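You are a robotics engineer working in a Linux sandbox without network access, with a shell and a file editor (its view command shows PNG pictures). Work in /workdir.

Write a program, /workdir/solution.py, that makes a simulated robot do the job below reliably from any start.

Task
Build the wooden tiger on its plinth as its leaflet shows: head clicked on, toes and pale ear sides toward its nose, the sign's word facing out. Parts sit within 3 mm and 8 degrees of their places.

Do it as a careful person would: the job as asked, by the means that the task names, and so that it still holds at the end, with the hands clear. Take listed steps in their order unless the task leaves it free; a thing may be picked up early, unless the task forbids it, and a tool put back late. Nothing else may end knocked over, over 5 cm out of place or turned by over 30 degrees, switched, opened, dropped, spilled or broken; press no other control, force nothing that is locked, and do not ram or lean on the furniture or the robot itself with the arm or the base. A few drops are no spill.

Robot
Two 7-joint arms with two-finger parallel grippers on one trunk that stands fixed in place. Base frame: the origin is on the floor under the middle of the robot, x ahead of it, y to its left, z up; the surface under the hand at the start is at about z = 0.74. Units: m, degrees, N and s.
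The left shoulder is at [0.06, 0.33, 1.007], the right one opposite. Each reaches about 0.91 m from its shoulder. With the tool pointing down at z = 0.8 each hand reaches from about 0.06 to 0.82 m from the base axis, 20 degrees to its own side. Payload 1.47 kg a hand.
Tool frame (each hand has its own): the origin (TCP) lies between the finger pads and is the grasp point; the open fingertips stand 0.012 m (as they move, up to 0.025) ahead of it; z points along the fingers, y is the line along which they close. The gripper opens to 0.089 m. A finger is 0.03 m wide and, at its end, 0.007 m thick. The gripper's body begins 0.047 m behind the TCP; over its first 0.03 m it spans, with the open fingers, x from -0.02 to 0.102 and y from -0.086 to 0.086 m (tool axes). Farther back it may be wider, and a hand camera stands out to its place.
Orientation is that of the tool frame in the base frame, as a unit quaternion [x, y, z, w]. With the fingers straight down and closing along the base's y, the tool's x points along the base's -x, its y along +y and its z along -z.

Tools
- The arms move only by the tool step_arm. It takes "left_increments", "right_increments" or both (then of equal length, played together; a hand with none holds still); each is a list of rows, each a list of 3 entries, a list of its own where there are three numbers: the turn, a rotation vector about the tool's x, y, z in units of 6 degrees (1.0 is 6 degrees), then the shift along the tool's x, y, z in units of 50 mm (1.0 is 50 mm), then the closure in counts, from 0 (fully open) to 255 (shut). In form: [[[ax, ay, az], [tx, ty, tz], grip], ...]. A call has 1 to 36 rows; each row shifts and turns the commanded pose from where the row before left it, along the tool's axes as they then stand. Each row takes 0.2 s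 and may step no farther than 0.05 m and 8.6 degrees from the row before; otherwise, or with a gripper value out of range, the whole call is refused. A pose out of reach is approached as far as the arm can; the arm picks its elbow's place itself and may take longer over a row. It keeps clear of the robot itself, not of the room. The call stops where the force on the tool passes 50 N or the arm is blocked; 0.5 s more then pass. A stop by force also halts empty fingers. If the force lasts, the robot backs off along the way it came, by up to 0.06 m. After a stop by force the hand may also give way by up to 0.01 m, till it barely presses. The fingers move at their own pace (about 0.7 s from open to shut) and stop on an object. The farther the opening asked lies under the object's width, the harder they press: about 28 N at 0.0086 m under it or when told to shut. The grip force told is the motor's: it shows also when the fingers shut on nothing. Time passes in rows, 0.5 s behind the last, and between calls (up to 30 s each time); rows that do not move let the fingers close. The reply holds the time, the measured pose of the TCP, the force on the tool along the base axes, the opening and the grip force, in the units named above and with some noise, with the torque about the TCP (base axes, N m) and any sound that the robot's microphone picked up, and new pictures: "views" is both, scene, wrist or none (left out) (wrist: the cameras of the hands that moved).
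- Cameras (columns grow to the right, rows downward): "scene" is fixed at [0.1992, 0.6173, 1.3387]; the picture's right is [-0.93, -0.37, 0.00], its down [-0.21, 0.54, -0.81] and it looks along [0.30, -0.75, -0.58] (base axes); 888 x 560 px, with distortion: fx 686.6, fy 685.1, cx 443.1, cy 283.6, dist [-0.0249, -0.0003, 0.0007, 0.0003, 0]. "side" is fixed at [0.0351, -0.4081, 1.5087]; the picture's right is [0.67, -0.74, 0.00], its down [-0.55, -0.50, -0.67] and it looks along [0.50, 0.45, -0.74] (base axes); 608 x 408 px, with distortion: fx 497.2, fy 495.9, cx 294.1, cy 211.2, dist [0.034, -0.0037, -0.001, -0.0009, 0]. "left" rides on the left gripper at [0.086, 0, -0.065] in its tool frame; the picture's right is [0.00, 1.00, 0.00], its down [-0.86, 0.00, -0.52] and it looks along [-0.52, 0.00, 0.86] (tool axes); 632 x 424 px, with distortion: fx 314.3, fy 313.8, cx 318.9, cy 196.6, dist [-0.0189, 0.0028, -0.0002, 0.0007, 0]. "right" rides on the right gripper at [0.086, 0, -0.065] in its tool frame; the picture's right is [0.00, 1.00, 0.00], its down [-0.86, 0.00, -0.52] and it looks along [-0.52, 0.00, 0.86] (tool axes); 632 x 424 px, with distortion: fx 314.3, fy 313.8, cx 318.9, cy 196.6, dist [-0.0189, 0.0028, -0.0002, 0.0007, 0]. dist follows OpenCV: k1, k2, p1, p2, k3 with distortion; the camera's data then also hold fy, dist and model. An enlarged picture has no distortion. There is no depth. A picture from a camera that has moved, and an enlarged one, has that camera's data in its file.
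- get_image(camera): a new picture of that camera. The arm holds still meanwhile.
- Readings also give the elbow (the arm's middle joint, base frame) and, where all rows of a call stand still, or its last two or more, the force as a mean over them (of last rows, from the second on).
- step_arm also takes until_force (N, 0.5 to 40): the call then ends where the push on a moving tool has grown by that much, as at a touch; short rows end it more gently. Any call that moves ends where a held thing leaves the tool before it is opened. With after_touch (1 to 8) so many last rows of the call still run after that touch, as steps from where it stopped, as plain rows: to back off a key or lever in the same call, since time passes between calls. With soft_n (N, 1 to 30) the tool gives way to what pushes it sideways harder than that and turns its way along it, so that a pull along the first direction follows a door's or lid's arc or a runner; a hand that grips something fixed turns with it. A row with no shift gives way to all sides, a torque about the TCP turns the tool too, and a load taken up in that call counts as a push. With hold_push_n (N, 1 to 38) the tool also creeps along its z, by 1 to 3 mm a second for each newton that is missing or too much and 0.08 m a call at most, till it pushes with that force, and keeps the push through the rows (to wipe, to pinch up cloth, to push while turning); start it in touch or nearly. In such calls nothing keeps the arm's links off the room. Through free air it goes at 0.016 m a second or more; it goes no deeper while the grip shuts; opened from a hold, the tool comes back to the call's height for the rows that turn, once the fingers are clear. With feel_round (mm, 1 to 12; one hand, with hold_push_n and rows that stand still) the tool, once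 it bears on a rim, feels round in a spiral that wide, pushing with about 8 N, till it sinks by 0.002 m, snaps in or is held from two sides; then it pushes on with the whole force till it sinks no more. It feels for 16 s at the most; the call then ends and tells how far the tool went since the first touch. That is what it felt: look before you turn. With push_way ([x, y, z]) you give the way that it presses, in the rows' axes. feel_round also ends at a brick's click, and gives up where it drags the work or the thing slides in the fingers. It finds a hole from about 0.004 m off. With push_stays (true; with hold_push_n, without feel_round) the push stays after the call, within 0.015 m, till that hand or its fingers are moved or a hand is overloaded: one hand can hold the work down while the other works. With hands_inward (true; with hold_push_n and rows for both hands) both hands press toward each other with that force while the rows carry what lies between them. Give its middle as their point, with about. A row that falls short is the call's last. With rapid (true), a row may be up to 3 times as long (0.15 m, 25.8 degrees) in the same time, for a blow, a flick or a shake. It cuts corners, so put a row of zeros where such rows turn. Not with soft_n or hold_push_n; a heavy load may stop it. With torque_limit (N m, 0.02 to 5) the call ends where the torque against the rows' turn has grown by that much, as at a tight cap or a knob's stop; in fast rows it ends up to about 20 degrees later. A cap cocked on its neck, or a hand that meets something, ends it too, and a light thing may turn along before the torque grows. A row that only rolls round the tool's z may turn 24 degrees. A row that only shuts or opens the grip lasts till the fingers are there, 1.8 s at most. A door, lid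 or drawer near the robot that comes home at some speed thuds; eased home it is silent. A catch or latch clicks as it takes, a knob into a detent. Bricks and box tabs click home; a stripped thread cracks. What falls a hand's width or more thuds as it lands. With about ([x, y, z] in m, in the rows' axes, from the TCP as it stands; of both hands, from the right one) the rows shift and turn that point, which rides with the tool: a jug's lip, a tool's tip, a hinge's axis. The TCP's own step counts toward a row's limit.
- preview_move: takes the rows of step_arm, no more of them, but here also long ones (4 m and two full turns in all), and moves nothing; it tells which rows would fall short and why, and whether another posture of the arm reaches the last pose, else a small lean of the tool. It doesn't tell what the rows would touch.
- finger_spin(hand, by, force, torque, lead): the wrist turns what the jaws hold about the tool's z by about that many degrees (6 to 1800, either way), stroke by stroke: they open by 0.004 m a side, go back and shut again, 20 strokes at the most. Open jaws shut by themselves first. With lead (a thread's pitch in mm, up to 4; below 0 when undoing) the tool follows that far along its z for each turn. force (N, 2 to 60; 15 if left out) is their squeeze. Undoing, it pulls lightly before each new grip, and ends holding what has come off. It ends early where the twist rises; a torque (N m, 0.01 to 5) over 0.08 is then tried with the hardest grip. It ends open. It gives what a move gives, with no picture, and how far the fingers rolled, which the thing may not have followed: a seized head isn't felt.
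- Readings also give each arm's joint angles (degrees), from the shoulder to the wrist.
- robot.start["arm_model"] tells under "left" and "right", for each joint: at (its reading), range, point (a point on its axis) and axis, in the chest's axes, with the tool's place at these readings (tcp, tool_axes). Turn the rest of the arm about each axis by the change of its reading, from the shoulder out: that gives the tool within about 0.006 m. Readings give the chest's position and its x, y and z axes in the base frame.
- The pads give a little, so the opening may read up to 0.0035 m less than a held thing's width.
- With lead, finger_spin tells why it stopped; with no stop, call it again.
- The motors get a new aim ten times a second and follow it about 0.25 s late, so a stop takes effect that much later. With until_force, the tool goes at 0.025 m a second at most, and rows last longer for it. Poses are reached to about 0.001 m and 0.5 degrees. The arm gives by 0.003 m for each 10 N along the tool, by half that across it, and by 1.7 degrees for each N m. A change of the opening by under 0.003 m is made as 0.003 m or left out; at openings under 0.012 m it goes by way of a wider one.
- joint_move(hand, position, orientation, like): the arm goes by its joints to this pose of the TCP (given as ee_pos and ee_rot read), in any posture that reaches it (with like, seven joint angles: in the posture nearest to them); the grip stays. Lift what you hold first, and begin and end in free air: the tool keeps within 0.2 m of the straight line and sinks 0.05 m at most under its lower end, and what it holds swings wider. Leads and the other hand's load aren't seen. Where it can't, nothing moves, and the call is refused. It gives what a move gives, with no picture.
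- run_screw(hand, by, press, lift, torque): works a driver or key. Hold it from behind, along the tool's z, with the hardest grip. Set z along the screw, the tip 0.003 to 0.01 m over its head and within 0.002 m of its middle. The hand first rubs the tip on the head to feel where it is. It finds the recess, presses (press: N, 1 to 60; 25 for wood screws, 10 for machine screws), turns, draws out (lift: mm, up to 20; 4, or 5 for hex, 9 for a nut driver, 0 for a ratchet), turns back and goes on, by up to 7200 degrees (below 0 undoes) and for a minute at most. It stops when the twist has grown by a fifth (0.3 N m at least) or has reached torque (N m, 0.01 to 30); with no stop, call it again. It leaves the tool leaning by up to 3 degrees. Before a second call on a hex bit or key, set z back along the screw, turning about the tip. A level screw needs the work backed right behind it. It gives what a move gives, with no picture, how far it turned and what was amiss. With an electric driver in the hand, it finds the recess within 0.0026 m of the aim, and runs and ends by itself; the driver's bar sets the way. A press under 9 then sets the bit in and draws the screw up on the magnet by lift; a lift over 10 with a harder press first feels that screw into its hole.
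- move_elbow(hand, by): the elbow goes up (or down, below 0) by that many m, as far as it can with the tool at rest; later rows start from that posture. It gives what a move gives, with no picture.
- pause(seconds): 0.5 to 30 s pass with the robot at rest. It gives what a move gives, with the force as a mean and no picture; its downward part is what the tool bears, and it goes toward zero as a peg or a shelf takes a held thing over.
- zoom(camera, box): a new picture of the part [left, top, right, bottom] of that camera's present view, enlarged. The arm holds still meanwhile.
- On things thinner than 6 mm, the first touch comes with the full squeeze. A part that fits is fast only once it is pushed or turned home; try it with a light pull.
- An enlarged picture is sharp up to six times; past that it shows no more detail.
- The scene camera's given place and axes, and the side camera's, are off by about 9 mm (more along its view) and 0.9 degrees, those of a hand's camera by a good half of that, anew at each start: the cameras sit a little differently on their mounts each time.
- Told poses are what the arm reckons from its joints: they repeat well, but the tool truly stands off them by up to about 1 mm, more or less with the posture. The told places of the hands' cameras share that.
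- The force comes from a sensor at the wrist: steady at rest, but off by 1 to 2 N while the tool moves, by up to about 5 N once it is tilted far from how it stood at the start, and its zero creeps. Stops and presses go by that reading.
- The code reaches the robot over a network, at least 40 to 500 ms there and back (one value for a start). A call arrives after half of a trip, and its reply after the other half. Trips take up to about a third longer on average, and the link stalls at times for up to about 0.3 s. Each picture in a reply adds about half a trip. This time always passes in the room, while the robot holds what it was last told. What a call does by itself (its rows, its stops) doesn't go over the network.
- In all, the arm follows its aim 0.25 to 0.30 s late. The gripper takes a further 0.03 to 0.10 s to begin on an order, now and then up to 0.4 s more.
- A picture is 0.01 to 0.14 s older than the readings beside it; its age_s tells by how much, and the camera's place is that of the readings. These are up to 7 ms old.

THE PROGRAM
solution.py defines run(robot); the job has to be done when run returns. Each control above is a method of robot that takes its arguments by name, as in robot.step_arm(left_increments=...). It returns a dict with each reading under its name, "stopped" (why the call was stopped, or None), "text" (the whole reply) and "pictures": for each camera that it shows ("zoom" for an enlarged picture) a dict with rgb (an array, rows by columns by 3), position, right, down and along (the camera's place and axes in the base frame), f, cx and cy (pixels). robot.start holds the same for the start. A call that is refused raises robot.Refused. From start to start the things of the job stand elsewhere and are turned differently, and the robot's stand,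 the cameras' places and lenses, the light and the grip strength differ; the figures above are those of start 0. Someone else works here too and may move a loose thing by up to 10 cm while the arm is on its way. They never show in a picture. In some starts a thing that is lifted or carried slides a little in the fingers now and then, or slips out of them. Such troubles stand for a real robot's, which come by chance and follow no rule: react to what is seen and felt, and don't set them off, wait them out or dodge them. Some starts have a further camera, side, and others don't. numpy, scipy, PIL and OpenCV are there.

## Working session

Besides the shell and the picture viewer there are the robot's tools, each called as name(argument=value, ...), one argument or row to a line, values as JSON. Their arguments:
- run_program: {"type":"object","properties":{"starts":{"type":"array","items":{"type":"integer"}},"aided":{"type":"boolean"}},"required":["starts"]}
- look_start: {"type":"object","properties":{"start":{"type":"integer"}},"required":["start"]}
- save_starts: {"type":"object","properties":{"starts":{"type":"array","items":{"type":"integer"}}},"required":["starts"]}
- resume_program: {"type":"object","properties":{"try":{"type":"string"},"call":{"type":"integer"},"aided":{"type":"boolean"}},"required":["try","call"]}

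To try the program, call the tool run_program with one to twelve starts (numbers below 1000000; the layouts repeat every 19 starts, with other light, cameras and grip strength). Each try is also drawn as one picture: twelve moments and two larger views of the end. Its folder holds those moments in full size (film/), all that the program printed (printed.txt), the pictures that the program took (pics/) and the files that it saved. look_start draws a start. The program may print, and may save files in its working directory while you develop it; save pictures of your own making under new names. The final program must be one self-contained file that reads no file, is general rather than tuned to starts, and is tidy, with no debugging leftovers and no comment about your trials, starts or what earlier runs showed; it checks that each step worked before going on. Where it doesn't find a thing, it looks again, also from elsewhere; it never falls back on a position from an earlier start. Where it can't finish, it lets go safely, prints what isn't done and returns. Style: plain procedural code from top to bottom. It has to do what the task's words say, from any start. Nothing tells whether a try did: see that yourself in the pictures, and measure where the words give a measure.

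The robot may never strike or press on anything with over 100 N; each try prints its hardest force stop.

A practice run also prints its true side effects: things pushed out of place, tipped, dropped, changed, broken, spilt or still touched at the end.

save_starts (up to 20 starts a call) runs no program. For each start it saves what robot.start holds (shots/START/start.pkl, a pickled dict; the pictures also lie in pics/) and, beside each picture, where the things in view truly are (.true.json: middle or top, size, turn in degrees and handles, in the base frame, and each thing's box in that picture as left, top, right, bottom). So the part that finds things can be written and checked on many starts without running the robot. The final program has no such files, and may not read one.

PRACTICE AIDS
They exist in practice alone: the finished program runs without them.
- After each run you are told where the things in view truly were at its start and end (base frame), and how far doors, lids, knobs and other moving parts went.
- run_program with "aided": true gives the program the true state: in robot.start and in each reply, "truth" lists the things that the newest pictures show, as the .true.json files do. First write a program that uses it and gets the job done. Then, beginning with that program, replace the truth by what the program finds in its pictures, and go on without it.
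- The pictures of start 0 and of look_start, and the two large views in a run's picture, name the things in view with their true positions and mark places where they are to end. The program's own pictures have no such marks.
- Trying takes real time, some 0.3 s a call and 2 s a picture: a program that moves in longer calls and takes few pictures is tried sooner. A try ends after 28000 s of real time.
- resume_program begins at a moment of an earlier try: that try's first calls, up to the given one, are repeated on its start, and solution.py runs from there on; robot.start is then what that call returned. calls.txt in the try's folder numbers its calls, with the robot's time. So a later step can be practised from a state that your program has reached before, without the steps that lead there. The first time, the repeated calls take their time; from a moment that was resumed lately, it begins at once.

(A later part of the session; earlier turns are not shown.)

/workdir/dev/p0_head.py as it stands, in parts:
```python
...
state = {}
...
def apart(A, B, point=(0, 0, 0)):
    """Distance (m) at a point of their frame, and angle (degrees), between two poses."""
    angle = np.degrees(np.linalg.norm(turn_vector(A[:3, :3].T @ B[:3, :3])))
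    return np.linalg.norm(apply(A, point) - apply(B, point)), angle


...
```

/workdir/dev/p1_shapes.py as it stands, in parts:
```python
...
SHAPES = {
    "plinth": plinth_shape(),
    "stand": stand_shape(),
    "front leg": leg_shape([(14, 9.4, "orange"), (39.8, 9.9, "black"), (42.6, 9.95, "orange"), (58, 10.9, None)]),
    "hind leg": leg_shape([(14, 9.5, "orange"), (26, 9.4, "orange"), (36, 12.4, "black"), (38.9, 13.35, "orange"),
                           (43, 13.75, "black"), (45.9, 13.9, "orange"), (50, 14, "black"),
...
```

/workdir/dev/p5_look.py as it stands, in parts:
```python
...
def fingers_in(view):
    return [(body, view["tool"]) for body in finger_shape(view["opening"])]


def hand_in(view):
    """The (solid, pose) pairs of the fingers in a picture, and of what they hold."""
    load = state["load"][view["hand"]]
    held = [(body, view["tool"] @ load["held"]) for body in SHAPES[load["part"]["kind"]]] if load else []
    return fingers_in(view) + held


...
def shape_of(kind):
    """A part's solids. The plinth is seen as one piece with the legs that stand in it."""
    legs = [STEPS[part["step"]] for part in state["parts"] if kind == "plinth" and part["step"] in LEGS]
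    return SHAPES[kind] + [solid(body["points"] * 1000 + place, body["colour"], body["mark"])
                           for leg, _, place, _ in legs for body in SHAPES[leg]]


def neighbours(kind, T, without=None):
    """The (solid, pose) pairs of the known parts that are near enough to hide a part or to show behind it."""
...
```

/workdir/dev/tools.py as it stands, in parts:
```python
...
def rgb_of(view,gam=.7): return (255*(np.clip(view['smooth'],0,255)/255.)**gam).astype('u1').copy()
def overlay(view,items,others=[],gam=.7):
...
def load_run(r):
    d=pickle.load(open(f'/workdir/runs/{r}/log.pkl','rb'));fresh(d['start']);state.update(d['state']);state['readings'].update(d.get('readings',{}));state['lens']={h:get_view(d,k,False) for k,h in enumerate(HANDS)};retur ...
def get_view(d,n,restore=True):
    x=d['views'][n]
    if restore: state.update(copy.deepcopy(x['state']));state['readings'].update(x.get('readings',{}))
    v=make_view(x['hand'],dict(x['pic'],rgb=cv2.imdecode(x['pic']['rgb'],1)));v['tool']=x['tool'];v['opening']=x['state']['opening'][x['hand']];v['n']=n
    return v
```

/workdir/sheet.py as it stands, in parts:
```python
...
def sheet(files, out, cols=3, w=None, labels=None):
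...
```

run_program(
  starts=[0,1,2,3,6,10],
  aided=true,
)

```text
start 0: the program ran to its end; ended at 688 s after 365 calls; force stops 0; side effects: none; picture: runs/012_start0/film.png
truly, at the start (base frame, m): tiger plinth middle [0.551, 0.07, 0.751], turned -178.0 degrees; front leg middle [0.665, -0.043, 0.774], turned -51.0 degrees; front leg middle [0.397, 0.057, 0.774], turned 2.0 degrees; hind leg middle [0.596, 0.196, 0.774], turned -33.0 degrees; hind leg middle [0.525, 0.191, 0.774], turned -106.0 degrees; tiger body middle [0.413, 0.214, 0.779], turned -14.0 degrees; neck ruff middle [0.578, -0.079, 0.747], turned -157.0 degrees; tiger ear middle [0.599, -0.173, 0.763], turned -75.0 degrees; tiger ear middle [0.612, -0.221, 0.763], turned -75.0 degrees; tiger tail middle [0.42, -0.274, 0.748], turned -44.0 degrees; name sign middle [0.562, -0.24, 0.761], turned -75.0 degrees; tiger head middle [0.442, -0.109, 0.763], turned 151.0 degrees; long rose stem middle [0.606, -0.388, 0.832], turned -90.0 degrees; short rose stem middle [0.545, -0.39, 0.812], turned -90.0 degrees; leaf sprig middle [0.485, -0.39, 0.795], turned -90.0 degrees; parts stand middle [0.589, -0.232, 0.748], turned -75.0 degrees
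truly, at the end (base frame, m): tiger plinth middle [0.551, 0.07, 0.751], turned -178.0 degrees; front leg middle [0.608, 0.074, 0.788], turned -178.0 degrees; front leg middle [0.609, 0.04, 0.788], turned -177.0 degrees; hind leg middle [0.512, 0.036, 0.788], turned -177.0 degrees; hind leg middle [0.51, 0.07, 0.788], turned -178.0 degrees; tiger body middle [0.553, 0.055, 0.851], turned -177.0 degrees; neck ruff middle [0.583, -0.067, 0.747], turned -168.0 degrees; tiger ear middle [0.599, -0.173, 0.763], turned -75.0 degrees; tiger ear middle [0.612, -0.221, 0.763], turned -75.0 degrees; tiger tail middle [0.42, -0.274, 0.748], turned -44.0 degrees; name sign middle [0.562, -0.24, 0.761], turned -75.0 degrees; tiger head middle [0.442, -0.109, 0.763], turned 151.0 degrees; leaf sprig middle [0.425, -0.39, 0.795], turned -90.0 degrees; leaf sprig middle [0.485, -0.45, 0.795], turned -90.0 degrees; leaf sprig middle [0.485, -0.39, 0.795], turned -90.0 degrees; moss block middle [0.385, -0.64, 0.758], turned -90.0 degrees
[166] Taking stock, since the body slipped out of the fingers.
[251] Taking stock, since the ruff slipped out of the fingers.
[365] Not put on: ruff, head, ear, ear, tail, sign.
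built 5 calls 365 cpu 73

start 1: the program ran to its end; ended at 937 s after 625 calls; force stops 0; side effects: none; picture: runs/012_start1/film.png
truly, at the start (base frame, m): tiger plinth middle [0.408, 0.161, 0.751], turned -91.0 degrees; front leg middle [0.544, 0.433, 0.774], turned -105.0 degrees; front leg middle [0.303, 0.246, 0.774], turned -134.0 degrees; hind leg middle [0.524, 0.156, 0.774], turned -159.0 degrees; hind leg middle [0.309, 0.347, 0.774], turned -139.0 degrees; tiger body middle [0.443, 0.358, 0.779], turned -126.0 degrees; neck ruff middle [0.545, 0.051, 0.747], turned 14.0 degrees; tiger ear middle [0.452, -0.02, 0.763], turned -87.0 degrees; tiger ear middle [0.455, -0.07, 0.763], turned -87.0 degrees; tiger tail middle [0.334, -0.117, 0.747], turned 174.0 degrees; name sign middle [0.403, -0.078, 0.761], turned -87.0 degrees; tiger head middle [0.255, 0.01, 0.763], turned 16.0 degrees; long rose stem middle [0.505, -0.239, 0.832], turned -90.0 degrees; short rose stem middle [0.445, -0.24, 0.812], turned -90.0 degrees; leaf sprig middle [0.385, -0.24, 0.795], turned -90.0 degrees; leaf sprig middle [0.325, -0.24, 0.795], turned -90.0 degrees
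truly, at the end (base frame, m): tiger plinth middle [0.409, 0.161, 0.751], turned -91.0 degrees; front leg middle [0.442, 0.217, 0.788], turned -91.0 degrees; front leg middle [0.407, 0.217, 0.788], turned -91.0 degrees; hind leg middle [0.441, 0.119, 0.788], turned -91.0 degrees; hind leg middle [0.406, 0.12, 0.788], turned -90.0 degrees; tiger body middle [0.424, 0.161, 0.851], turned -91.0 degrees; neck ruff middle [0.426, 0.209, 0.871], turned -4.0 degrees; tiger ear middle [0.41, 0.205, 0.931], turned -91.0 degrees; tiger ear middle [0.441, 0.204, 0.931], turned -92.0 degrees; tiger tail middle [0.424, 0.096, 0.896], turned -91.0 degrees; name sign middle [0.294, -0.049, 0.743], turned -90.0 degrees; tiger head middle [0.425, 0.216, 0.902], turned -91.0 degrees; moss block middle [0.285, -0.49, 0.758], turned -90.0 degrees; leaf sprig middle [0.385, -0.3, 0.795], turned -90.0 degrees; long planter middle [0.41, -0.49, 0.771], turned -90.0 degrees; short rose stem middle [0.445, -0.3, 0.812], turned -90.0 degrees
[528] Taking stock, since the sign is not where it was.
[625] Not put on: sign.
built 10 calls 625 cpu 104

start 2: the program ran to its end; ended at 671 s after 428 calls; force stops 0; side effects: none; picture: runs/012_start2/film.png
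truly, at the start (base frame, m): tiger plinth middle [0.555, 0.077, 0.751], turned 173.0 degrees; front leg middle [0.359, 0.111, 0.774], turned -32.0 degrees; front leg middle [0.372, 0.227, 0.774], turned 92.0 degrees; hind leg middle [0.499, 0.245, 0.774], turned 177.0 degrees; hind leg middle [0.491, 0.321, 0.774], turned 53.0 degrees; tiger body middle [0.602, 0.288, 0.779], turned -117.0 degrees; neck ruff middle [0.699, -0.224, 0.747], turned -154.0 degrees; tiger ear middle [0.59, -0.1, 0.763], turned -90.0 degrees; tiger ear middle [0.59, -0.15, 0.763], turned -90.0 degrees; tiger tail middle [0.644, -0.054, 0.748], turned 129.0 degrees; name sign middle [0.537, -0.155, 0.761], turned -90.0 degrees; tiger head middle [0.445, -0.066, 0.763], turned 58.0 degrees; leaf sprig middle [0.425, -0.34, 0.795], turned -90.0 degrees; leaf sprig middle [0.485, -0.34, 0.795], turned -90.0 degrees; short rose stem middle [0.545, -0.34, 0.812], turned -90.0 degrees; parts stand middle [0.565, -0.155, 0.748], turned -90.0 degrees
truly, at the end (base frame, m): tiger plinth middle [0.555, 0.077, 0.751], turned 173.0 degrees; front leg middle [0.607, 0.038, 0.788], turned 173.0 degrees; front leg middle [0.611, 0.072, 0.788], turned 173.0 degrees; hind leg middle [0.511, 0.049, 0.788], turned 173.0 degrees; hind leg middle [0.515, 0.083, 0.788], turned 173.0 degrees; tiger body middle [0.554, 0.061, 0.851], turned 173.0 degrees; neck ruff middle [0.602, 0.056, 0.871], turned 162.0 degrees; tiger ear middle [0.596, 0.041, 0.931], turned 173.0 degrees; tiger ear middle [0.6, 0.071, 0.931], turned 174.0 degrees; tiger tail middle [0.49, 0.069, 0.896], turned 173.0 degrees; name sign middle [0.537, -0.152, 0.761], turned -90.0 degrees; tiger head middle [0.609, 0.055, 0.902],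 turned 173.0 degrees; leaf sprig middle [0.425, -0.34, 0.795], turned -90.0 degrees; leaf sprig middle [0.485, -0.4, 0.795], turned -90.0 degrees; moss block middle [0.385, -0.59, 0.758], turned -90.0 degrees; leaf sprig middle [0.485, -0.34, 0.795], turned -90.0 degrees
truly, parts that move: light switch rocker turns from -7 (shut) to 7 (open) degrees: 7 at the start, 7 to 7 on the way, 7 at the end
[340] Taking stock, since the sign is not where it was.
[428] Not put on: sign.
built 10 calls 428 cpu 61

start 3: the program ran to its end; ended at 1075 s after 692 calls; force stops 0; side effects: none; picture: runs/012_start3/film.png
truly, at the start (base frame, m): tiger plinth middle [0.389, 0.003, 0.751], turned -87.0 degrees; front leg middle [0.349, 0.153, 0.774], turned -153.0 degrees; front leg middle [0.426, 0.198, 0.774], turned 143.0 degrees; hind leg middle [0.286, 0.025, 0.774], turned -172.0 degrees; hind leg middle [0.435, 0.268, 0.774], turned 23.0 degrees; tiger body middle [0.561, 0.168, 0.779], turned 80.0 degrees; neck ruff middle [0.545, -0.063, 0.747], turned 138.0 degrees; tiger ear middle [0.516, -0.166, 0.763], turned -73.0 degrees; tiger ear middle [0.53, -0.214, 0.763], turned -73.0 degrees; tiger tail middle [0.527, 0.04, 0.747], turned -50.0 degrees; name sign middle [0.481, -0.234, 0.761], turned -73.0 degrees; tiger head middle [0.318, -0.258, 0.763], turned -73.0 degrees; long rose stem middle [0.506, -0.388, 0.832], turned -90.0 degrees; parts stand middle [0.508, -0.226, 0.748], turned -73.0 degrees; short rose stem middle [0.445, -0.39, 0.812], turned -90.0 degrees; leaf sprig middle [0.385, -0.39, 0.795], turned -90.0 degrees
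truly, at the end (base frame, m): tiger plinth middle [0.389, 0.003, 0.751], turned -87.0 degrees; front leg middle [0.385, 0.059, 0.788], turned -87.0 degrees; front leg middle [0.419, 0.061, 0.788], turned -87.0 degrees; hind leg middle [0.389, -0.038, 0.788], turned -87.0 degrees; hind leg middle [0.424, -0.036, 0.788], turned -87.0 degrees; tiger body middle [0.405, 0.005, 0.851], turned -88.0 degrees; neck ruff middle [0.404, 0.053, 0.871], turned -110.0 degrees; tiger ear middle [0.388, 0.048, 0.931], turned -88.0 degrees; tiger ear middle [0.419, 0.05, 0.931], turned -87.0 degrees; tiger tail middle [0.408, -0.061, 0.896], turned -88.0 degrees; name sign middle [0.368, -0.229, 0.743], turned -90.0 degrees; tiger head middle [0.403, 0.06, 0.902], turned -88.0 degrees; leaf sprig middle [0.325, -0.39, 0.795], turned -90.0 degrees; leaf sprig middle [0.385, -0.45, 0.795], turned -90.0 degrees; leaf sprig middle [0.385, -0.39, 0.795], turned -90.0 degrees; short rose stem middle [0.445, -0.45, 0.812], turned -90.0 degrees
[167] Taking stock, since the body slipped out of the fingers.
[214] Taking stock, since the body is not where it was.
[348] Taking stock, since the head slipped out of the fingers.
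[651] Taking stock, since the sign is not where it was.
[691] Taking stock, since there is no way to take up the sign.
[692] Not put on: sign.
built 10 calls 692 cpu 97

start 6: the program ran to its end; ended at 1036 s after 607 calls; force stops 0; side effects: none; picture: runs/012_start6/film.png
truly, at the start (base frame, m): tiger plinth middle [0.488, 0.037, 0.751], turned 0.0 degrees; front leg middle [0.276, 0.328, 0.774], turned 129.0 degrees; front leg middle [0.405, 0.335, 0.774], turned 162.0 degrees; hind leg middle [0.461, 0.212, 0.774], turned -39.0 degrees; hind leg middle [0.284, 0.262, 0.774], turned 14.0 degrees; tiger body middle [0.579, 0.337, 0.779], turned -170.0 degrees; neck ruff middle [0.33, 0.118, 0.747], turned -30.0 degrees; tiger ear middle [0.525, -0.123, 0.763], turned -77.0 degrees; tiger ear middle [0.536, -0.172, 0.763], turned -77.0 degrees; tiger tail middle [0.34, -0.009, 0.748], turned -151.0 degrees; name sign middle [0.486, -0.189, 0.761], turned -77.0 degrees; tiger head middle [0.346, -0.228, 0.763], turned 146.0 degrees; parts stand middle [0.513, -0.182, 0.748], turned -77.0 degrees; long rose stem middle [0.505, -0.338, 0.832], turned -90.0 degrees; short rose stem middle [0.445, -0.34, 0.812], turned -90.0 degrees; leaf sprig middle [0.385, -0.34, 0.795], turned -90.0 degrees
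truly, at the end (base frame, m): tiger plinth middle [0.488, 0.037, 0.751], turned 0.0 degrees; front leg middle [0.433, 0.035, 0.788], turned 0.0 degrees; front leg middle [0.433, 0.069, 0.788], turned 0.0 degrees; hind leg middle [0.53, 0.069, 0.788], turned 0.0 degrees; hind leg middle [0.53, 0.034, 0.788], turned 0.0 degrees; tiger body middle [0.489, 0.052, 0.851], turned -1.0 degrees; neck ruff middle [0.441, 0.052, 0.871], turned 22.0 degrees; tiger ear middle [0.445, 0.068, 0.931], turned 0.0 degrees; tiger ear middle [0.445, 0.037, 0.931], turned -1.0 degrees; tiger tail middle [0.555, 0.051, 0.896], turned -1.0 degrees; name sign middle [0.449, 0.198, 0.743], turned 135.0 degrees; tiger head middle [0.434, 0.053, 0.902], turned -1.0 degrees; leaf sprig middle [0.385, -0.4, 0.795], turned -90.0 degrees; leaf sprig middle [0.325, -0.34, 0.795], turned -90.0 degrees; short rose stem middle [0.445, -0.4, 0.812], turned -90.0 degrees; leaf sprig middle [0.385, -0.34, 0.795], turned -90.0 degrees
truly, parts that move: light switch rocker turns from -7 (shut) to 7 (open) degrees: 7 at the start, 7 to 7 on the way, 7 at the end
[261] Taking stock, since the ear is not where it was.
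[513] Taking stock, since the sign is not where it was.
[607] Not put on: sign.
built 10 calls 607 cpu 96

start 10: the program ran to its end; ended at 1341 s after 825 calls; force stops 0; side effects: none; picture: runs/012_start10/film.png
truly, at the start (base frame, m): tiger plinth middle [0.531, 0.007, 0.751], turned 117.0 degrees; front leg middle [0.414, 0.25, 0.774], turned 123.0 degrees; front leg middle [0.34, -0.077, 0.774], turned 149.0 degrees; hind leg middle [0.36, 0.19, 0.774], turned -8.0 degrees; hind leg middle [0.332, 0.036, 0.774], turned 3.0 degrees; tiger body middle [0.54, 0.213, 0.779], turned 89.0 degrees; neck ruff middle [0.374, -0.179, 0.747], turned -23.0 degrees; tiger ear middle [0.537, -0.153, 0.763], turned -89.0 degrees; tiger ear middle [0.538, -0.203, 0.763], turned -89.0 degrees; tiger tail middle [0.642, -0.239, 0.747], turned -149.0 degrees; name sign middle [0.485, -0.209, 0.761], turned -89.0 degrees; tiger head middle [0.375, -0.273, 0.763], turned -38.0 degrees; long rose stem middle [0.556, -0.388, 0.832], turned -90.0 degrees; leaf sprig middle [0.375, -0.39, 0.795], turned -90.0 degrees; leaf sprig middle [0.435, -0.39, 0.795], turned -90.0 degrees; short rose stem middle [0.495, -0.39, 0.812], turned -90.0 degrees
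truly, at the end (base frame, m): tiger plinth middle [0.531, 0.007, 0.751], turned 117.0 degrees; front leg middle [0.559, -0.042, 0.788], turned 117.0 degrees; front leg middle [0.529, -0.058, 0.788], turned 117.0 degrees; hind leg middle [0.515, 0.045, 0.788], turned 117.0 degrees; hind leg middle [0.484, 0.029, 0.788], turned 117.0 degrees; tiger body middle [0.518, 0.0, 0.851], turned 118.0 degrees; neck ruff middle [0.541, -0.042, 0.871], turned 179.0 degrees; tiger ear middle [0.525, -0.047, 0.931], turned 117.0 degrees; tiger ear middle [0.553, -0.032, 0.931], turned 117.0 degrees; tiger tail middle [0.488, 0.059, 0.896], turned 118.0 degrees; name sign middle [0.418, 0.169, 0.743], turned 135.0 degrees; tiger head middle [0.544, -0.049, 0.902], turned 118.0 degrees; leaf sprig middle [0.375, -0.39, 0.795], turned -90.0 degrees; leaf sprig middle [0.435, -0.45, 0.795], turned -90.0 degrees; leaf sprig middle [0.435, -0.39, 0.795], turned -90.0 degrees; short rose stem middle [0.495, -0.45, 0.812], turned -90.0 degrees
[58] Taking stock, since the front leg slipped out of the fingers.
[158] Taking stock, since the front leg is not where it was.
[211] Taking stock, since the front leg is not where it was.
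[402] Taking stock, since the front leg slipped out of the fingers.
[824] Taking stock, since the sign is not where it was.
[825] Not put on: sign.
built 10 calls 825 cpu 179
```

```bash
cd /workdir; for s in 2 1; do echo "== $s"; awk '/plan sign/{f=1} f' runs/012_start$s/log.txt | cut -c1-170 | grep -v "refit \(plinth\|stand\|ear\|head\|tail\)" | head -42; done
```

```text
== 2
[332 498s]   plan sign 3.5 cpu 3
[332 498s] take left sign (0 -4 40) slant 15 cost 0.4
[335 506s]   refit sign [98] (-4.7 -1.6 0.0)(-0.1 0.2 0.0) 0.42 1064
[335 506s]   refit sign [98] (-1.5 1.7 0.1)(0.1 -0.8 1.2) 0.19 1014
[335 506s]   refit sign [98] (-3.9 1.4 0.6)(-0.0 0.0 0.1) 0.68 1056
[335 506s]   refit sign [98] (-1.7 2.7 0.1)(-0.0 -0.2 0.1) 0.39 1023
[335 506s]   refit sign [98] (-0.4 1.9 -0.0)(0.0 -0.1 8.5) 0.30 1077
[335 506s]   refit sign [98] (-1.7 2.1 0.1)(-0.1 -0.1 0.1) 0.40 1069
[335 506s]   refit sign [98] (-3.9 -2.6 0.6)(0.1 0.0 0.2) 0.64 1056
[338 510s]   refit sign [98, 99] (-0.9 1.4 1.4)(-1.8 -0.4 -1.2) 0.50 938
[338 510s]   refit sign [98, 99] (-3.9 1.5 1.4)(-1.8 -0.4 -1.2) 0.50 939
[338 510s]   refit sign [98, 99] (-2.4 0.1 1.3)(-1.8 -0.4 -1.2) 0.50 939
[338 510s]   refit sign [98, 99] (0.6 0.1 1.3)(-1.8 -0.4 -1.2) 0.50 938
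[338 510s]   refit sign [98, 99] (-1.9 -0.7 1.5)(-1.2 0.3 -0.7) 0.28 957
[338 510s]   refit sign [98, 99] (0.5 0.5 1.5)(-1.8 -0.5 -1.2) 0.55 941
[338 510s]   refit sign [98, 99] (-2.5 0.5 1.5)(-1.8 -0.5 -1.2) 0.55 941
[340 514s] PRINT Taking stock, since the sign is not where it was.
[366 554s]   refit sign [110] (-1.2 -6.0 -0.3)(-0.5 -0.5 -0.3) 0.96 521
[366 554s]   refit sign [110] (-0.8 -6.1 -0.6)(-0.9 -1.1 -0.6) 0.99 278
[368 557s] identify plinth [111] 7 (497 85 749) yaw 174 0.17 1663 rival plinth 0.21 1597 rejected
[369 557s] identify plinth [112] 2 (524 112 749) yaw -150 0.09 1694  rejected
[373 565s] identify plinth [113] 2 (414 -498 749) yaw -131 0.07 2355  rejected
[395 602s] identify plinth [122] 2 (391 -500 749) yaw -108 0.06 1336  rejected
[398 609s] identify plinth [123] 2 (514 110 749) yaw -139 0.06 1594  rejected
[419 648s] identify plinth [132] 7 (554 78 748) yaw -7 0.34 1336 rival plinth 0.48 1244 rejected
[423 657s] identify plinth [133] 2 (519 109 749) yaw -141 0.05 1615  rejected
[427 665s] identify plinth [134] 5 (493 79 749) yaw 117 0.05 1440 rival plinth 0.07 1307 rejected
[428 671s] PRINT Not put on: sign.
== 1
[346 521s]   plan sign 3.6 cpu 2
[347 527s] take right sign (0 -7 39) slant 30 cost 0.4
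[352 535s]   refit sign [98] (0.4 -1.5 -0.6)(-0.2 -0.0 -0.1) 0.96 891
[355 539s]   refit sign [98, 99] (-0.1 0.0 0.2)(0.3 -0.0 0.3) 0.99 946
[357 542s]   gap 69.9 of 70.0
[362 548s]   in hand [100] (-0.4 0.0 -0.0)(-0.1 -1.9 -0.2) 0.88 1184
[367 554s]   in hand [102] (-0.1 -0.0 0.1)(0.2 -0.2 0.2) 0.84 1180
[368 554s] push sign home (364.8 160.8 786.6)
[373 565s]     r {'until_f': 4} rel (-0.7 0.8 4.8) F (-0.6 -0.2 0.8) (-0.01 -0.02 0.02) gap 0.0699 TOUCH 
[374 567s]     r {'until_f': 8} rel (-0.7 0.8 4.8) F (-0.6 -0.2 0.7) (0.01 -0.04 0.02) gap 0.0699 TOUCH 
[374 567s]   pushed sign (-0.7 0.8 4.8)(-0.0 0.1 0.0)
[379 574s]   in hand [104] (0.1 0.0 -0.1)(-0.2 0.1 -0.2) 0.87 1184
[384 580s]   in hand [106] (-0.2 -0.0 0.1)(0.2 -0.1 0.2) 0.83 1180
[385 580s] push sign home (364.5 160.6 786.7)
[388 586s]     r {'until_f': 4} rel (-0.6 0.2 11.2) F (-0.4 0.2 0.0) (-0.04 -0.01 0.00) gap 0.0699 TOUCH 
[390 588s]     r {'until_f': 4} rel (1.0 -0.9 12.4) F (-0.3 0.5 0.3) (-0.07 0.02 -0.02) gap 0.0699 TOUCH 
[395 594s]     r {'until_f': 4} rel (1.8 -0.7 12.7) F (-0.6 0.3 0.9) (-0.08 -0.02 -0.01) gap 0.0699 TOUCH 
[400 600s]     r {'until_f': 4} rel (1.7 0.3 12.5) F (-0.2 0.5 0.6) (-0.03 -0.02 -0.02) gap 0.0699 TOUCH 
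[403 603s]     r {'until_f': 4} rel (0.2 0.2 11.5) F (-1.4 0.2 -0.2) (-0.04 0.00 0.01) gap 0.0699 TOUCH 
[408 608s]     r {'until_f': 4} rel (1.5 1.9 12.5) F (-0.6 -0.1 0.4) (0.00 -0.05 0.00) gap 0.0699 TOUCH 
[412 613s]     r {'until_f': 4} rel (0.6 1.6 12.7) F (-0.4 -0.1 0.9) (0.02 -0.02 0.01) gap 0.0699 TOUCH 
[414 616s]     r {'until_f': 4} rel (-0.6 1.4 12.4) F (-0.4 0.3 0.6) (-0.03 -0.01 -0.02) gap 0.0699 TOUCH 
[419 621s]     r {'until_f': 4} rel (-1.3 1.5 12.2) F (-0.5 0.0 0.3) (0.01 -0.03 0.02) gap 0.0699 TOUCH 
[424 626s]     r {'until_f': 4} rel (-2.2 0.7 12.4) F (-0.6 0.7 0.6) (-0.09 -0.08 -0.03) gap 0.0699 TOUCH 
[429 634s]     r {'until_f': 4} rel (-1.0 -0.6 4.8) F (0.0 0.4 0.6) (-0.04 -0.03 0.00) gap 0.0699 TOUCH 
[430 636s]     r {'until_f': 8} rel (-1.0 -0.5 4.8) F (-0.3 -0.1 1.1) (-0.06 -0.02 -0.01) gap 0.0699 TOUCH 
[430 636s]   pushed sign (-1.0 -0.5 4.8)(-0.1 -0.0 -0.1)
[435 643s]   in hand [108] (0.1 0.0 -0.1)(0.0 0.1 0.0) 0.88 1182
[440 649s]   in hand [110] (-0.1 0.0 0.1)(0.0 -0.1 0.0) 0.84 1180
[441 649s] push sign home (364.4 160.8 786.7)
[446 656s]     r {'until_f': 4} rel (-0.1 0.2 11.4) F (-0.6 0.2 0.3) (-0.04 0.03 0.00) gap 0.0699 TOUCH 
[451 661s]     r {'until_f': 4} rel (-0.4 -0.5 11.7) F (-1.2 0.3 0.4) (-0.01 -0.04 0.02) gap 0.0699 TOUCH 
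[456 667s]     r {'until_f': 4} rel (-0.5 1.1 11.6) F (-0.7 -0.1 0.6) (-0.01 0.01 0.02) gap 0.0699 TOUCH 
[460 672s]     r {'until_f': 4} rel (-0.1 0.0 11.1) F (-1.9 -0.1 -0.4) (0.00 0.05 -0.05) gap 0.0699 TOUCH 
[465 679s]     r {'until_f': 4} rel (-0.8 0.1 4.7) F (-0.4 0.3 0.7) (-0.02 -0.02 -0.01) gap 0.0699 TOUCH 
[466 681s]     r {'until_f': 8} rel (-0.7 0.4 4.6) F (-0.5 0.2 0.8) (-0.01 -0.07 -0.02) gap 0.0699 TOUCH 
[466 681s]   pushed sign (-0.7 0.4 4.6)(-0.1 0.1 -0.0)
[471 688s]   in hand [112] (0.1 0.0 -0.1)(-0.1 0.1 -0.1) 0.87 1181
[476 694s]   in hand [114] (-0.1 -0.0 0.1)(0.1 0.0 0.1) 0.83 1180
[477 694s] push sign home (364.4 161.0 786.4)
[482 701s]     r {'until_f': 4} rel (0.2 0.2 11.9) F (-0.6 -0.1 0.4) (-0.06 0.00 -0.01) gap 0.0699 TOUCH 
[487 706s]     r {'until_f': 4} rel (0.2 -1.3 11.5) F (-0.4 1.2 -0.1) (-0.06 -0.03 -0.04) gap 0.0699 TOUCH 
```

```bash
cd /workdir && grep -h -B3 -A1 "slipped" runs/012_start{0,3,10}/log.txt | grep -v "refit\|PRINT" | cut -c1-200; echo; awk '/ruff slipped/{f=1} f' runs/012_start0/log.txt | cut -c1-170 | grep -v refit | head -20
```

```text
[165 299s]   gap 56.0 of 56.0
[166 302s]     l {} rel (-91.8 144.3 3.0) F (0.1 0.2 0.1) (0.00 0.06 0.01) gap 0.0 (left hand): the held thing left the tool; the commanded pose is now the measured one 
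--
[248 440s]   gap 48.8 of 48.8
[251 447s] STOP joint_move stopped (right hand): the held thing left the tool; the commanded pose is now the measured one thud ['(250 500 1150)', '(584 -62 919)']
--
[164 251s]   gap 55.9 of 56.0
[167 254s] STOP joint_move stopped (left hand): the held thing left the tool; the commanded pose is now the measured one None ['(561 167 844)', '(250 -500 1150)']
--
[347 536s]   gap 55.9 of 56.0
[348 538s]     r {} rel (-80.7 -317.5 -85.1) F (0.1 0.0 0.1) (0.01 0.01 0.01) gap 0.0 (right hand): the held thing left the tool; the commanded pose is now the measured one 
--
[55 117s]   gap 20.8 of 21.6
[58 122s] STOP joint_move stopped (left hand): the held thing left the tool; the commanded pose is now the measured one None ['(487 133 882)', '(250 -502 1146)']
--
[401 680s]   passed False
[401 680s] SET ASIDE right
[402 684s] STOP joint_move stopped (right hand): the held thing left the tool; the commanded pose is now the measured one None ['(250 500 1150)', '(367 -55 811)']

[251 447s] PRINT Taking stock, since the ruff slipped out of the fingers.
[287 515s] identify plinth [98] 2 (516 101 749) yaw -141 0.04 1925  rejected
[288 515s] identify plinth [99] 2 (552 70 748) yaw -177 0.52 1466  rejected
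[289 515s] identify plinth [100] 9 (490 68 749) yaw 170 0.06 1399 rival plinth 0.15 1535 rejected
[292 524s] identify ruff [101] 23 (282 -457 746) yaw 134 0.10 523  rejected
[295 531s] identify ruff [102] 23 (845 -17 746) yaw 151 0.26 520  rejected
[296 531s] identify ruff [103] 23 (856 46 746) yaw -46 0.35 512  rejected
[298 537s] identify sign [104] 5 (562 -239 761) yaw 106 0.96 500 rival sign 0.95 794 OK
[321 584s] identify plinth [113] 2 (513 97 749) yaw -143 0.07 1370  rejected
[323 588s] identify ruff [114] 24 (735 -43 746) yaw -7 0.19 533  rejected
[324 588s] identify ruff [115] 24 (855 -20 746) yaw -37 0.20 497  rejected
[329 602s] identify ruff [116] 23 (857 -119 746) yaw 13 0.53 522  rejected
[352 653s] identify plinth [125] 9 (552 71 748) yaw 3 0.28 1615 rival plinth 0.41 1443 rejected
[356 664s] identify plinth [126] 13 (494 65 749) yaw -177 0.20 1419 rival plinth 0.22 1420 rejected
[358 668s] identify plinth [127] 7 (495 60 749) yaw 168 0.08 1508 rival plinth 0.21 1429 rejected
[361 677s] identify ruff [128] 22 (782 -453 745) yaw 10 0.16 517  rejected
[362 677s] identify ruff [129] 23 (736 -452 746) yaw 112 0.28 557  rejected
[364 683s] identify ruff [130] 23 (282 -500 746) yaw 161 0.05 559  rejected
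[365 688s] PRINT Not put on: ruff, head, ear, ear, tail, sign.
```

```bash
cd /workdir && export OMP_NUM_THREADS=1 OPENBLAS_NUM_THREADS=1 && grep "refit plinth" runs/012_start2/log.txt | tail -2; grep -B9 "ear is not where" runs/012_start6/log.txt | cut -c1-150 | head -10; grep -B9 "body is not where" runs/012_start3/log.txt | cut -c1-150 | head -10;  awk '/slipped/{f=1} f' runs/012_start10/log.txt | grep -v "refit \(stand\|ear\|head\|tail\|sign\|hind\|ruff\|body\)\|until_f" | cut -c1-150 | head -90
cat > dev/v.py <<'E'
exec(open('/workdir/dev/env.py').read())
ims=[];lab=[]
for a in sys.argv[1:]:
    r,ns=a.split(':');d=load_run(r)
    for n in map(int,ns.split(',')):
        v=get_view(d,n)
        E=[e for e in d['events'] if e[3][-1]==n]
        L=state['load'][v['hand']]
        if E:
            e=max(E[-2:] if len(E)>8 else E,key=lambda e:e[5][1]);kind,T=e[1],e[5][0]
            wo=[p for p in state['parts'] if p['kind']==kind and p['pose'] is not None and apart(p['pose'],T)[0]<.02]
            ims.append(overlay(v,[(shape_of(kind),T)],hand_in(v)+neighbours(kind,T,wo[0] if wo else None)));lab.append('%s %d %s %.2f'%(r,n,kind,e[5][1]))
        elif L and v['f']>400:
            nx=d['views'][min(n+1,len(d['views'])-1)]['state']['load'][v['hand']] or L
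            ims.append(overlay(v,[(SHAPES[L['part']['kind']],v['tool']@nx['held'])],fingers_in(v)));lab.append('%s %d held'%(r,n))
        else: ims.append(rgb_of(v));lab.append('%s %d'%(r,n))
sheet(ims,'/workdir/pics/a.png',3 if len(ims)>4 else 2,520 if len(ims)>4 else 632,lab)
E
```

```text
[161 238s]   refit plinth [56, 54] (0.1 -0.2 0.2)(-0.0 -0.1 -0.1) 0.80 1568
[362 549s]   refit plinth [108] (-0.1 0.8 -0.0)(0.3 0.4 0.8) 0.55 2072
[252 436s] take right ear (0 0 44) slant 1 cost 0.2
[256 442s]   refit ear [73] (-1.4 -0.0 0.2)(0.0 -0.3 0.2) 0.96 244
[259 447s]   refit ear [73, 74] (0.3 0.1 0.5)(0.1 0.1 -0.2) 0.59 261
[259 447s]   refit ear [73, 74] (-2.7 0.1 0.6)(0.1 0.1 -0.2) 0.59 261
[259 447s]   refit ear [73, 74] (-1.2 -2.5 0.5)(0.2 0.1 -0.2) 0.59 261
[259 447s]   refit ear [73, 74] (1.8 -2.5 0.5)(0.2 0.1 -0.2) 0.60 262
[259 447s]   refit ear [73, 74] (3.2 0.1 0.5)(0.3 0.1 -0.3) 0.58 264
[259 447s]   refit ear [73, 74] (1.8 2.7 0.5)(0.1 0.1 -0.2) 0.56 259
[259 447s]   refit ear [73, 74] (-1.2 2.7 0.5)(0.2 0.1 -0.3) 0.58 263
[261 450s] PRINT Taking stock, since the ear is not where it was.
[207 315s]   plan body 0.4 cpu 0
[209 321s] take left body (-0 0 44) slant 0 cost 0.0
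[212 326s]   refit body [74] (0.2 -1.4 0.1)(0.3 -0.1 2.7) 0.12 1024
[212 326s]   refit body [74] (1.7 -3.5 -0.0)(-0.0 -0.0 0.7) 0.04 1026
[212 326s]   refit body [74] (2.7 2.9 0.1)(-0.0 0.0 0.9) 0.10 1082
[212 326s]   refit body [74] (2.4 5.4 0.6)(-0.0 0.2 0.2) 0.19 1083
[212 326s]   refit body [74] (1.5 0.5 0.2)(0.2 -0.1 2.1) 0.19 1021
[212 326s]   refit body [74] (-5.0 -2.5 0.2)(0.2 -0.0 -0.2) 0.06 978
[212 326s]   refit body [74] (4.9 -0.8 -0.0)(-0.1 0.0 -2.5) 0.06 1004
[214 329s] PRINT Taking stock, since the body is not where it was.
[58 122s] PRINT Taking stock, since the front leg slipped out of the fingers.
[80 160s]   refit plinth [33] (0.9 2.2 -1.0)(-0.0 0.0 -0.1) 0.87 1269
[84 164s]   refit front leg [35] (0.7 1.2 0.1)(0.0 -0.1 -0.0) 0.97 551
[99 178s] identify front leg [45] 23 (687 -90 776) yaw -167 0.24 583 rival front leg 0.27 558 rejected
[102 186s] identify front leg [46] 61 (487 236 752) yaw 175 0.68 582 rival front leg 0.77 549 OK
[102 186s]   plan front leg 0.0 cpu 1
[102 186s]   plan front leg 18.0 cpu 6
[103 199s] take right front leg (6 0 64) slant 0 cost 0.0
[107 205s]   refit front leg [47] (-0.4 -1.3 -0.5)(-0.1 -0.0 -0.0) 0.99 746
[110 209s]   refit front leg [47, 48] (-0.0 -0.2 -0.3)(0.1 -0.0 0.0) 0.92 662
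[111 211s]   gap 21.2 of 21.6
[114 214s]   in hand [49] (-0.1 -0.1 0.3)(0.6 -0.0 -0.2) 0.30 502
[115 214s]   refit plinth [50] (-1.3 -1.3 -0.2)(0.3 0.2 -0.0) 0.93 971
[119 218s]   in hand [51] (0.0 0.0 -0.0)(-0.1 0.0 -0.1) 0.83 591
[120 218s]   refit plinth [52, 50] (0.2 -0.2 -0.2)(0.1 -0.1 0.0) 0.95 973
[120 218s] push front leg home (526.1 -50.8 818.3)
[122 225s]   pushed front leg (0.2 0.2 0.2)(-0.1 0.1 0.1)
[125 228s]   refit front leg [53] (-0.3 0.4 -0.0)(0.0 -0.3 -0.1) 0.99 652
[125 228s] MOUNTED 0 front leg (0.5 0.1 -0.0)(-0.3 0.1 -0.1)
[125 228s]   plan front leg 18.0 cpu 3
[127 235s] take left front leg (1 -20 44) slant 15 cost 1.9
[130 239s]   refit front leg [54] (0.7 0.8 0.8)(-0.9 0.4 0.1) 0.65 509
[130 239s]   refit front leg [54] (-3.4 -0.5 -0.1)(-1.4 -0.8 15.5) 0.18 538
[130 239s]   refit front leg [54] (-3.8 -7.0 0.8)(-0.9 0.4 0.1) 0.65 510
[130 239s]   refit front leg [54] (5.2 -7.0 0.8)(-0.9 0.4 0.1) 0.65 509
[130 239s]   refit front leg [54] (9.7 0.8 0.8)(-0.8 0.4 0.1) 0.65 511
[130 239s]   refit front leg [54] (5.1 4.9 -0.6)(-0.0 1.0 0.0) 0.25 517
[130 239s]   refit front leg [54] (-3.9 4.9 -0.6)(-0.0 0.9 0.0) 0.25 517
[133 243s]   refit front leg [54, 55] (-0.1 -0.0 0.2)(-0.3 0.8 -0.1) 0.61 561
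[133 243s]   refit front leg [54, 55] (-3.0 -0.0 0.1)(-0.3 0.7 -0.1) 0.61 560
[133 243s]   refit front leg [54, 55] (-1.5 -2.6 0.2)(-0.3 0.8 -0.1) 0.61 561
[133 243s]   refit front leg [54, 55] (1.4 -2.6 0.2)(-0.3 0.8 -0.1) 0.61 561
[133 243s]   refit front leg [54, 55] (2.9 -0.0 0.1)(-0.2 0.6 -0.1) 0.61 559
[133 243s]   refit front leg [54, 55] (1.4 2.6 0.2)(-0.3 0.7 -0.1) 0.61 559
[133 243s]   refit front leg [54, 55] (-1.6 2.6 0.1)(-0.3 0.7 -0.1) 0.61 560
[135 246s]   gap 21.2 of 21.6
[137 248s]   in hand [56] (0.0 0.0 0.0)(0.0 0.0 0.0) 0.11 365
[137 248s] SET ASIDE left
[141 256s]   in hand [57] (0.0 0.0 0.0)(0.0 0.0 0.0) 0.10 372
[146 265s]   refit front leg [58] (0.2 -0.6 0.2)(1.3 -1.0 -0.1) 0.64 511
[146 265s]   refit front leg [58] (-8.8 -0.6 0.2)(1.3 -1.0 -0.1) 0.64 511
[146 265s]   refit front leg [58] (-1.1 -5.1 -0.4)(-0.3 0.1 0.1) 0.33 523
[146 265s]   refit front leg [58] (2.1 -4.1 -0.0)(2.2 -0.6 15.4) 0.15 547
[146 265s]   refit front leg [58] (-2.9 4.8 0.2)(-1.1 -1.8 0.7) 0.15 519
[146 265s]   refit front leg [58] (1.5 4.0 0.1)(1.3 -0.8 0.1) 0.31 501
[146 265s]   refit front leg [58] (-4.3 7.2 0.2)(1.3 -1.1 -0.1) 0.64 511
[146 265s]   plan front leg 14.4 cpu 4
[148 275s] take right front leg (6 -20 51) slant 2 cost 0.4
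[153 282s]   refit front leg [59] (-0.1 2.3 -1.4)(-1.2 -1.8 0.2) 0.68 508
[153 282s]   refit front leg [59] (-9.1 2.3 -1.4)(-1.2 -1.7 0.2) 0.68 508
[153 282s]   refit front leg [59] (-4.6 -5.5 -1.4)(-1.2 -1.7 0.2) 0.68 508
[153 282s]   refit front leg [59] (2.7 -1.4 -0.0)(0.3 -1.1 14.5) 0.18 515
[153 282s]   refit front leg [59] (6.4 -0.2 0.3)(-3.4 -0.2 0.5) 0.42 506
[153 282s]   refit front leg [59] (-4.3 1.1 0.4)(-0.8 -0.3 0.5) 0.26 487
[153 282s]   refit front leg [59] (0.8 5.1 -0.1)(-0.1 0.3 0.2) 0.11 514
[156 287s]   refit front leg [59, 60] (0.1 -0.1 0.0)(0.4 0.3 -0.0) 0.58 568
[156 287s]   refit front leg [59, 60] (-2.9 -0.1 0.0)(0.5 0.4 -0.0) 0.58 568
[156 287s]   refit front leg [59, 60] (-1.4 -2.7 0.0)(0.4 0.3 -0.0) 0.58 568
[156 287s]   refit front leg [59, 60] (1.6 -2.6 0.2)(-0.8 -0.9 0.2) 0.56 565
[156 287s]   refit front leg [59, 60] (3.1 -0.1 0.1)(-0.2 -0.3 0.1) 0.57 566
[156 287s]   refit front leg [59, 60] (1.6 2.5 0.1)(-0.4 -0.5 0.1) 0.57 566
[156 287s]   refit front leg [59, 60] (-1.4 2.5 0.0)(0.5 0.4 -0.0) 0.58 568
[158 290s] PRINT Taking stock, since the front leg is not where it was.
[181 329s]   refit plinth [69] (0.9 1.8 -1.1)(0.2 -0.4 0.1) 0.93 1311
[185 334s]   refit front leg [71] (-0.3 1.2 -0.3)(-0.2 1.2 -0.3) 0.67 568
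[203 352s]   refit front leg [81] (-1.4 -0.6 1.4)(-0.7 0.2 -0.3) 0.97 487
[203 352s]   plan front leg 14.4 cpu 4
[203 352s] take right front leg (6 -20 52) slant 1 cost 0.4
[206 360s]   refit front leg [82] (0.3 -1.1 0.2)(0.6 -1.0 0.3) 0.68 509
[206 360s]   refit front leg [82] (-5.0 2.5 -0.8)(-1.5 1.6 0.6) 0.36 516
[206 360s]   refit front leg [82] (-0.5 -5.3 -0.8)(-1.5 1.6 0.6) 0.36 516
[206 360s]   refit front leg [82] (-3.8 0.0 0.1)(0.8 1.0 -0.6) 0.17 512
[206 360s]   refit front leg [82] (-0.3 3.6 0.1)(1.1 -0.9 0.4) 0.18 499
[206 360s]   refit front leg [82] (1.8 3.7 0.6)(-1.4 0.6 0.4) 0.41 501
[206 360s]   refit front leg [82] (-4.2 6.7 0.2)(0.6 -1.0 0.3) 0.68 509
[209 364s]   refit front leg [82, 83] (0.1 -0.1 0.4)(0.3 0.0 0.0) 0.57 570
[209 364s]   refit front leg [82, 83] (-2.9 -0.1 0.4)(0.3 -0.0 0.0) 0.57 570
[209 364s]   refit front leg [82, 83] (-1.4 -2.7 0.4)(0.3 -0.0 0.0) 0.57 570
[209 364s]   refit front leg [82, 83] (1.6 -2.7 0.4)(0.3 -0.0 0.0) 0.57 570
[209 364s]   refit front leg [82, 83] (3.1 -0.1 0.3)(0.3 0.0 0.0) 0.57 570
[209 364s]   refit front leg [82, 83] (1.4 2.3 0.3)(1.4 -2.5 -0.1) 0.50 566
[209 364s]   refit front leg [82, 83] (-1.4 2.5 0.4)(0.3 0.0 0.0) 0.57 570
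[211 368s] PRINT Taking stock, since the front leg is not where it was.
[234 409s]   refit plinth [92] (-0.5 0.3 0.2)(-0.1 -0.1 -0.1) 0.95 1207
[237 412s]   refit front leg [94] (-0.0 0.3 0.3)(0.2 1.8 -0.7) 0.73 655
[252 426s]   refit front leg [104] (1.2 -0.7 0.1)(0.2 0.1 0.1) 0.96 461
[252 426s]   plan front leg 14.5 cpu 4
[253 434s] take left front leg (6 -20 51) slant 1 cost 0.4
[257 441s]   refit front leg [105] (0.7 -2.1 0.5)(-0.6 -0.4 1.0) 0.73 618
[257 441s]   refit front leg [105] (-2.4 4.0 -0.0)(1.0 -0.2 2.2) 0.33 603
```

```bash
cd /workdir && export OMP_NUM_THREADS=1 OPENBLAS_NUM_THREADS=1 && python dev/v.py 012_start2:98,99,108 012_start6:74 012_start3:74 012_start10:54,56,59,105
```

```text
(no output)
```

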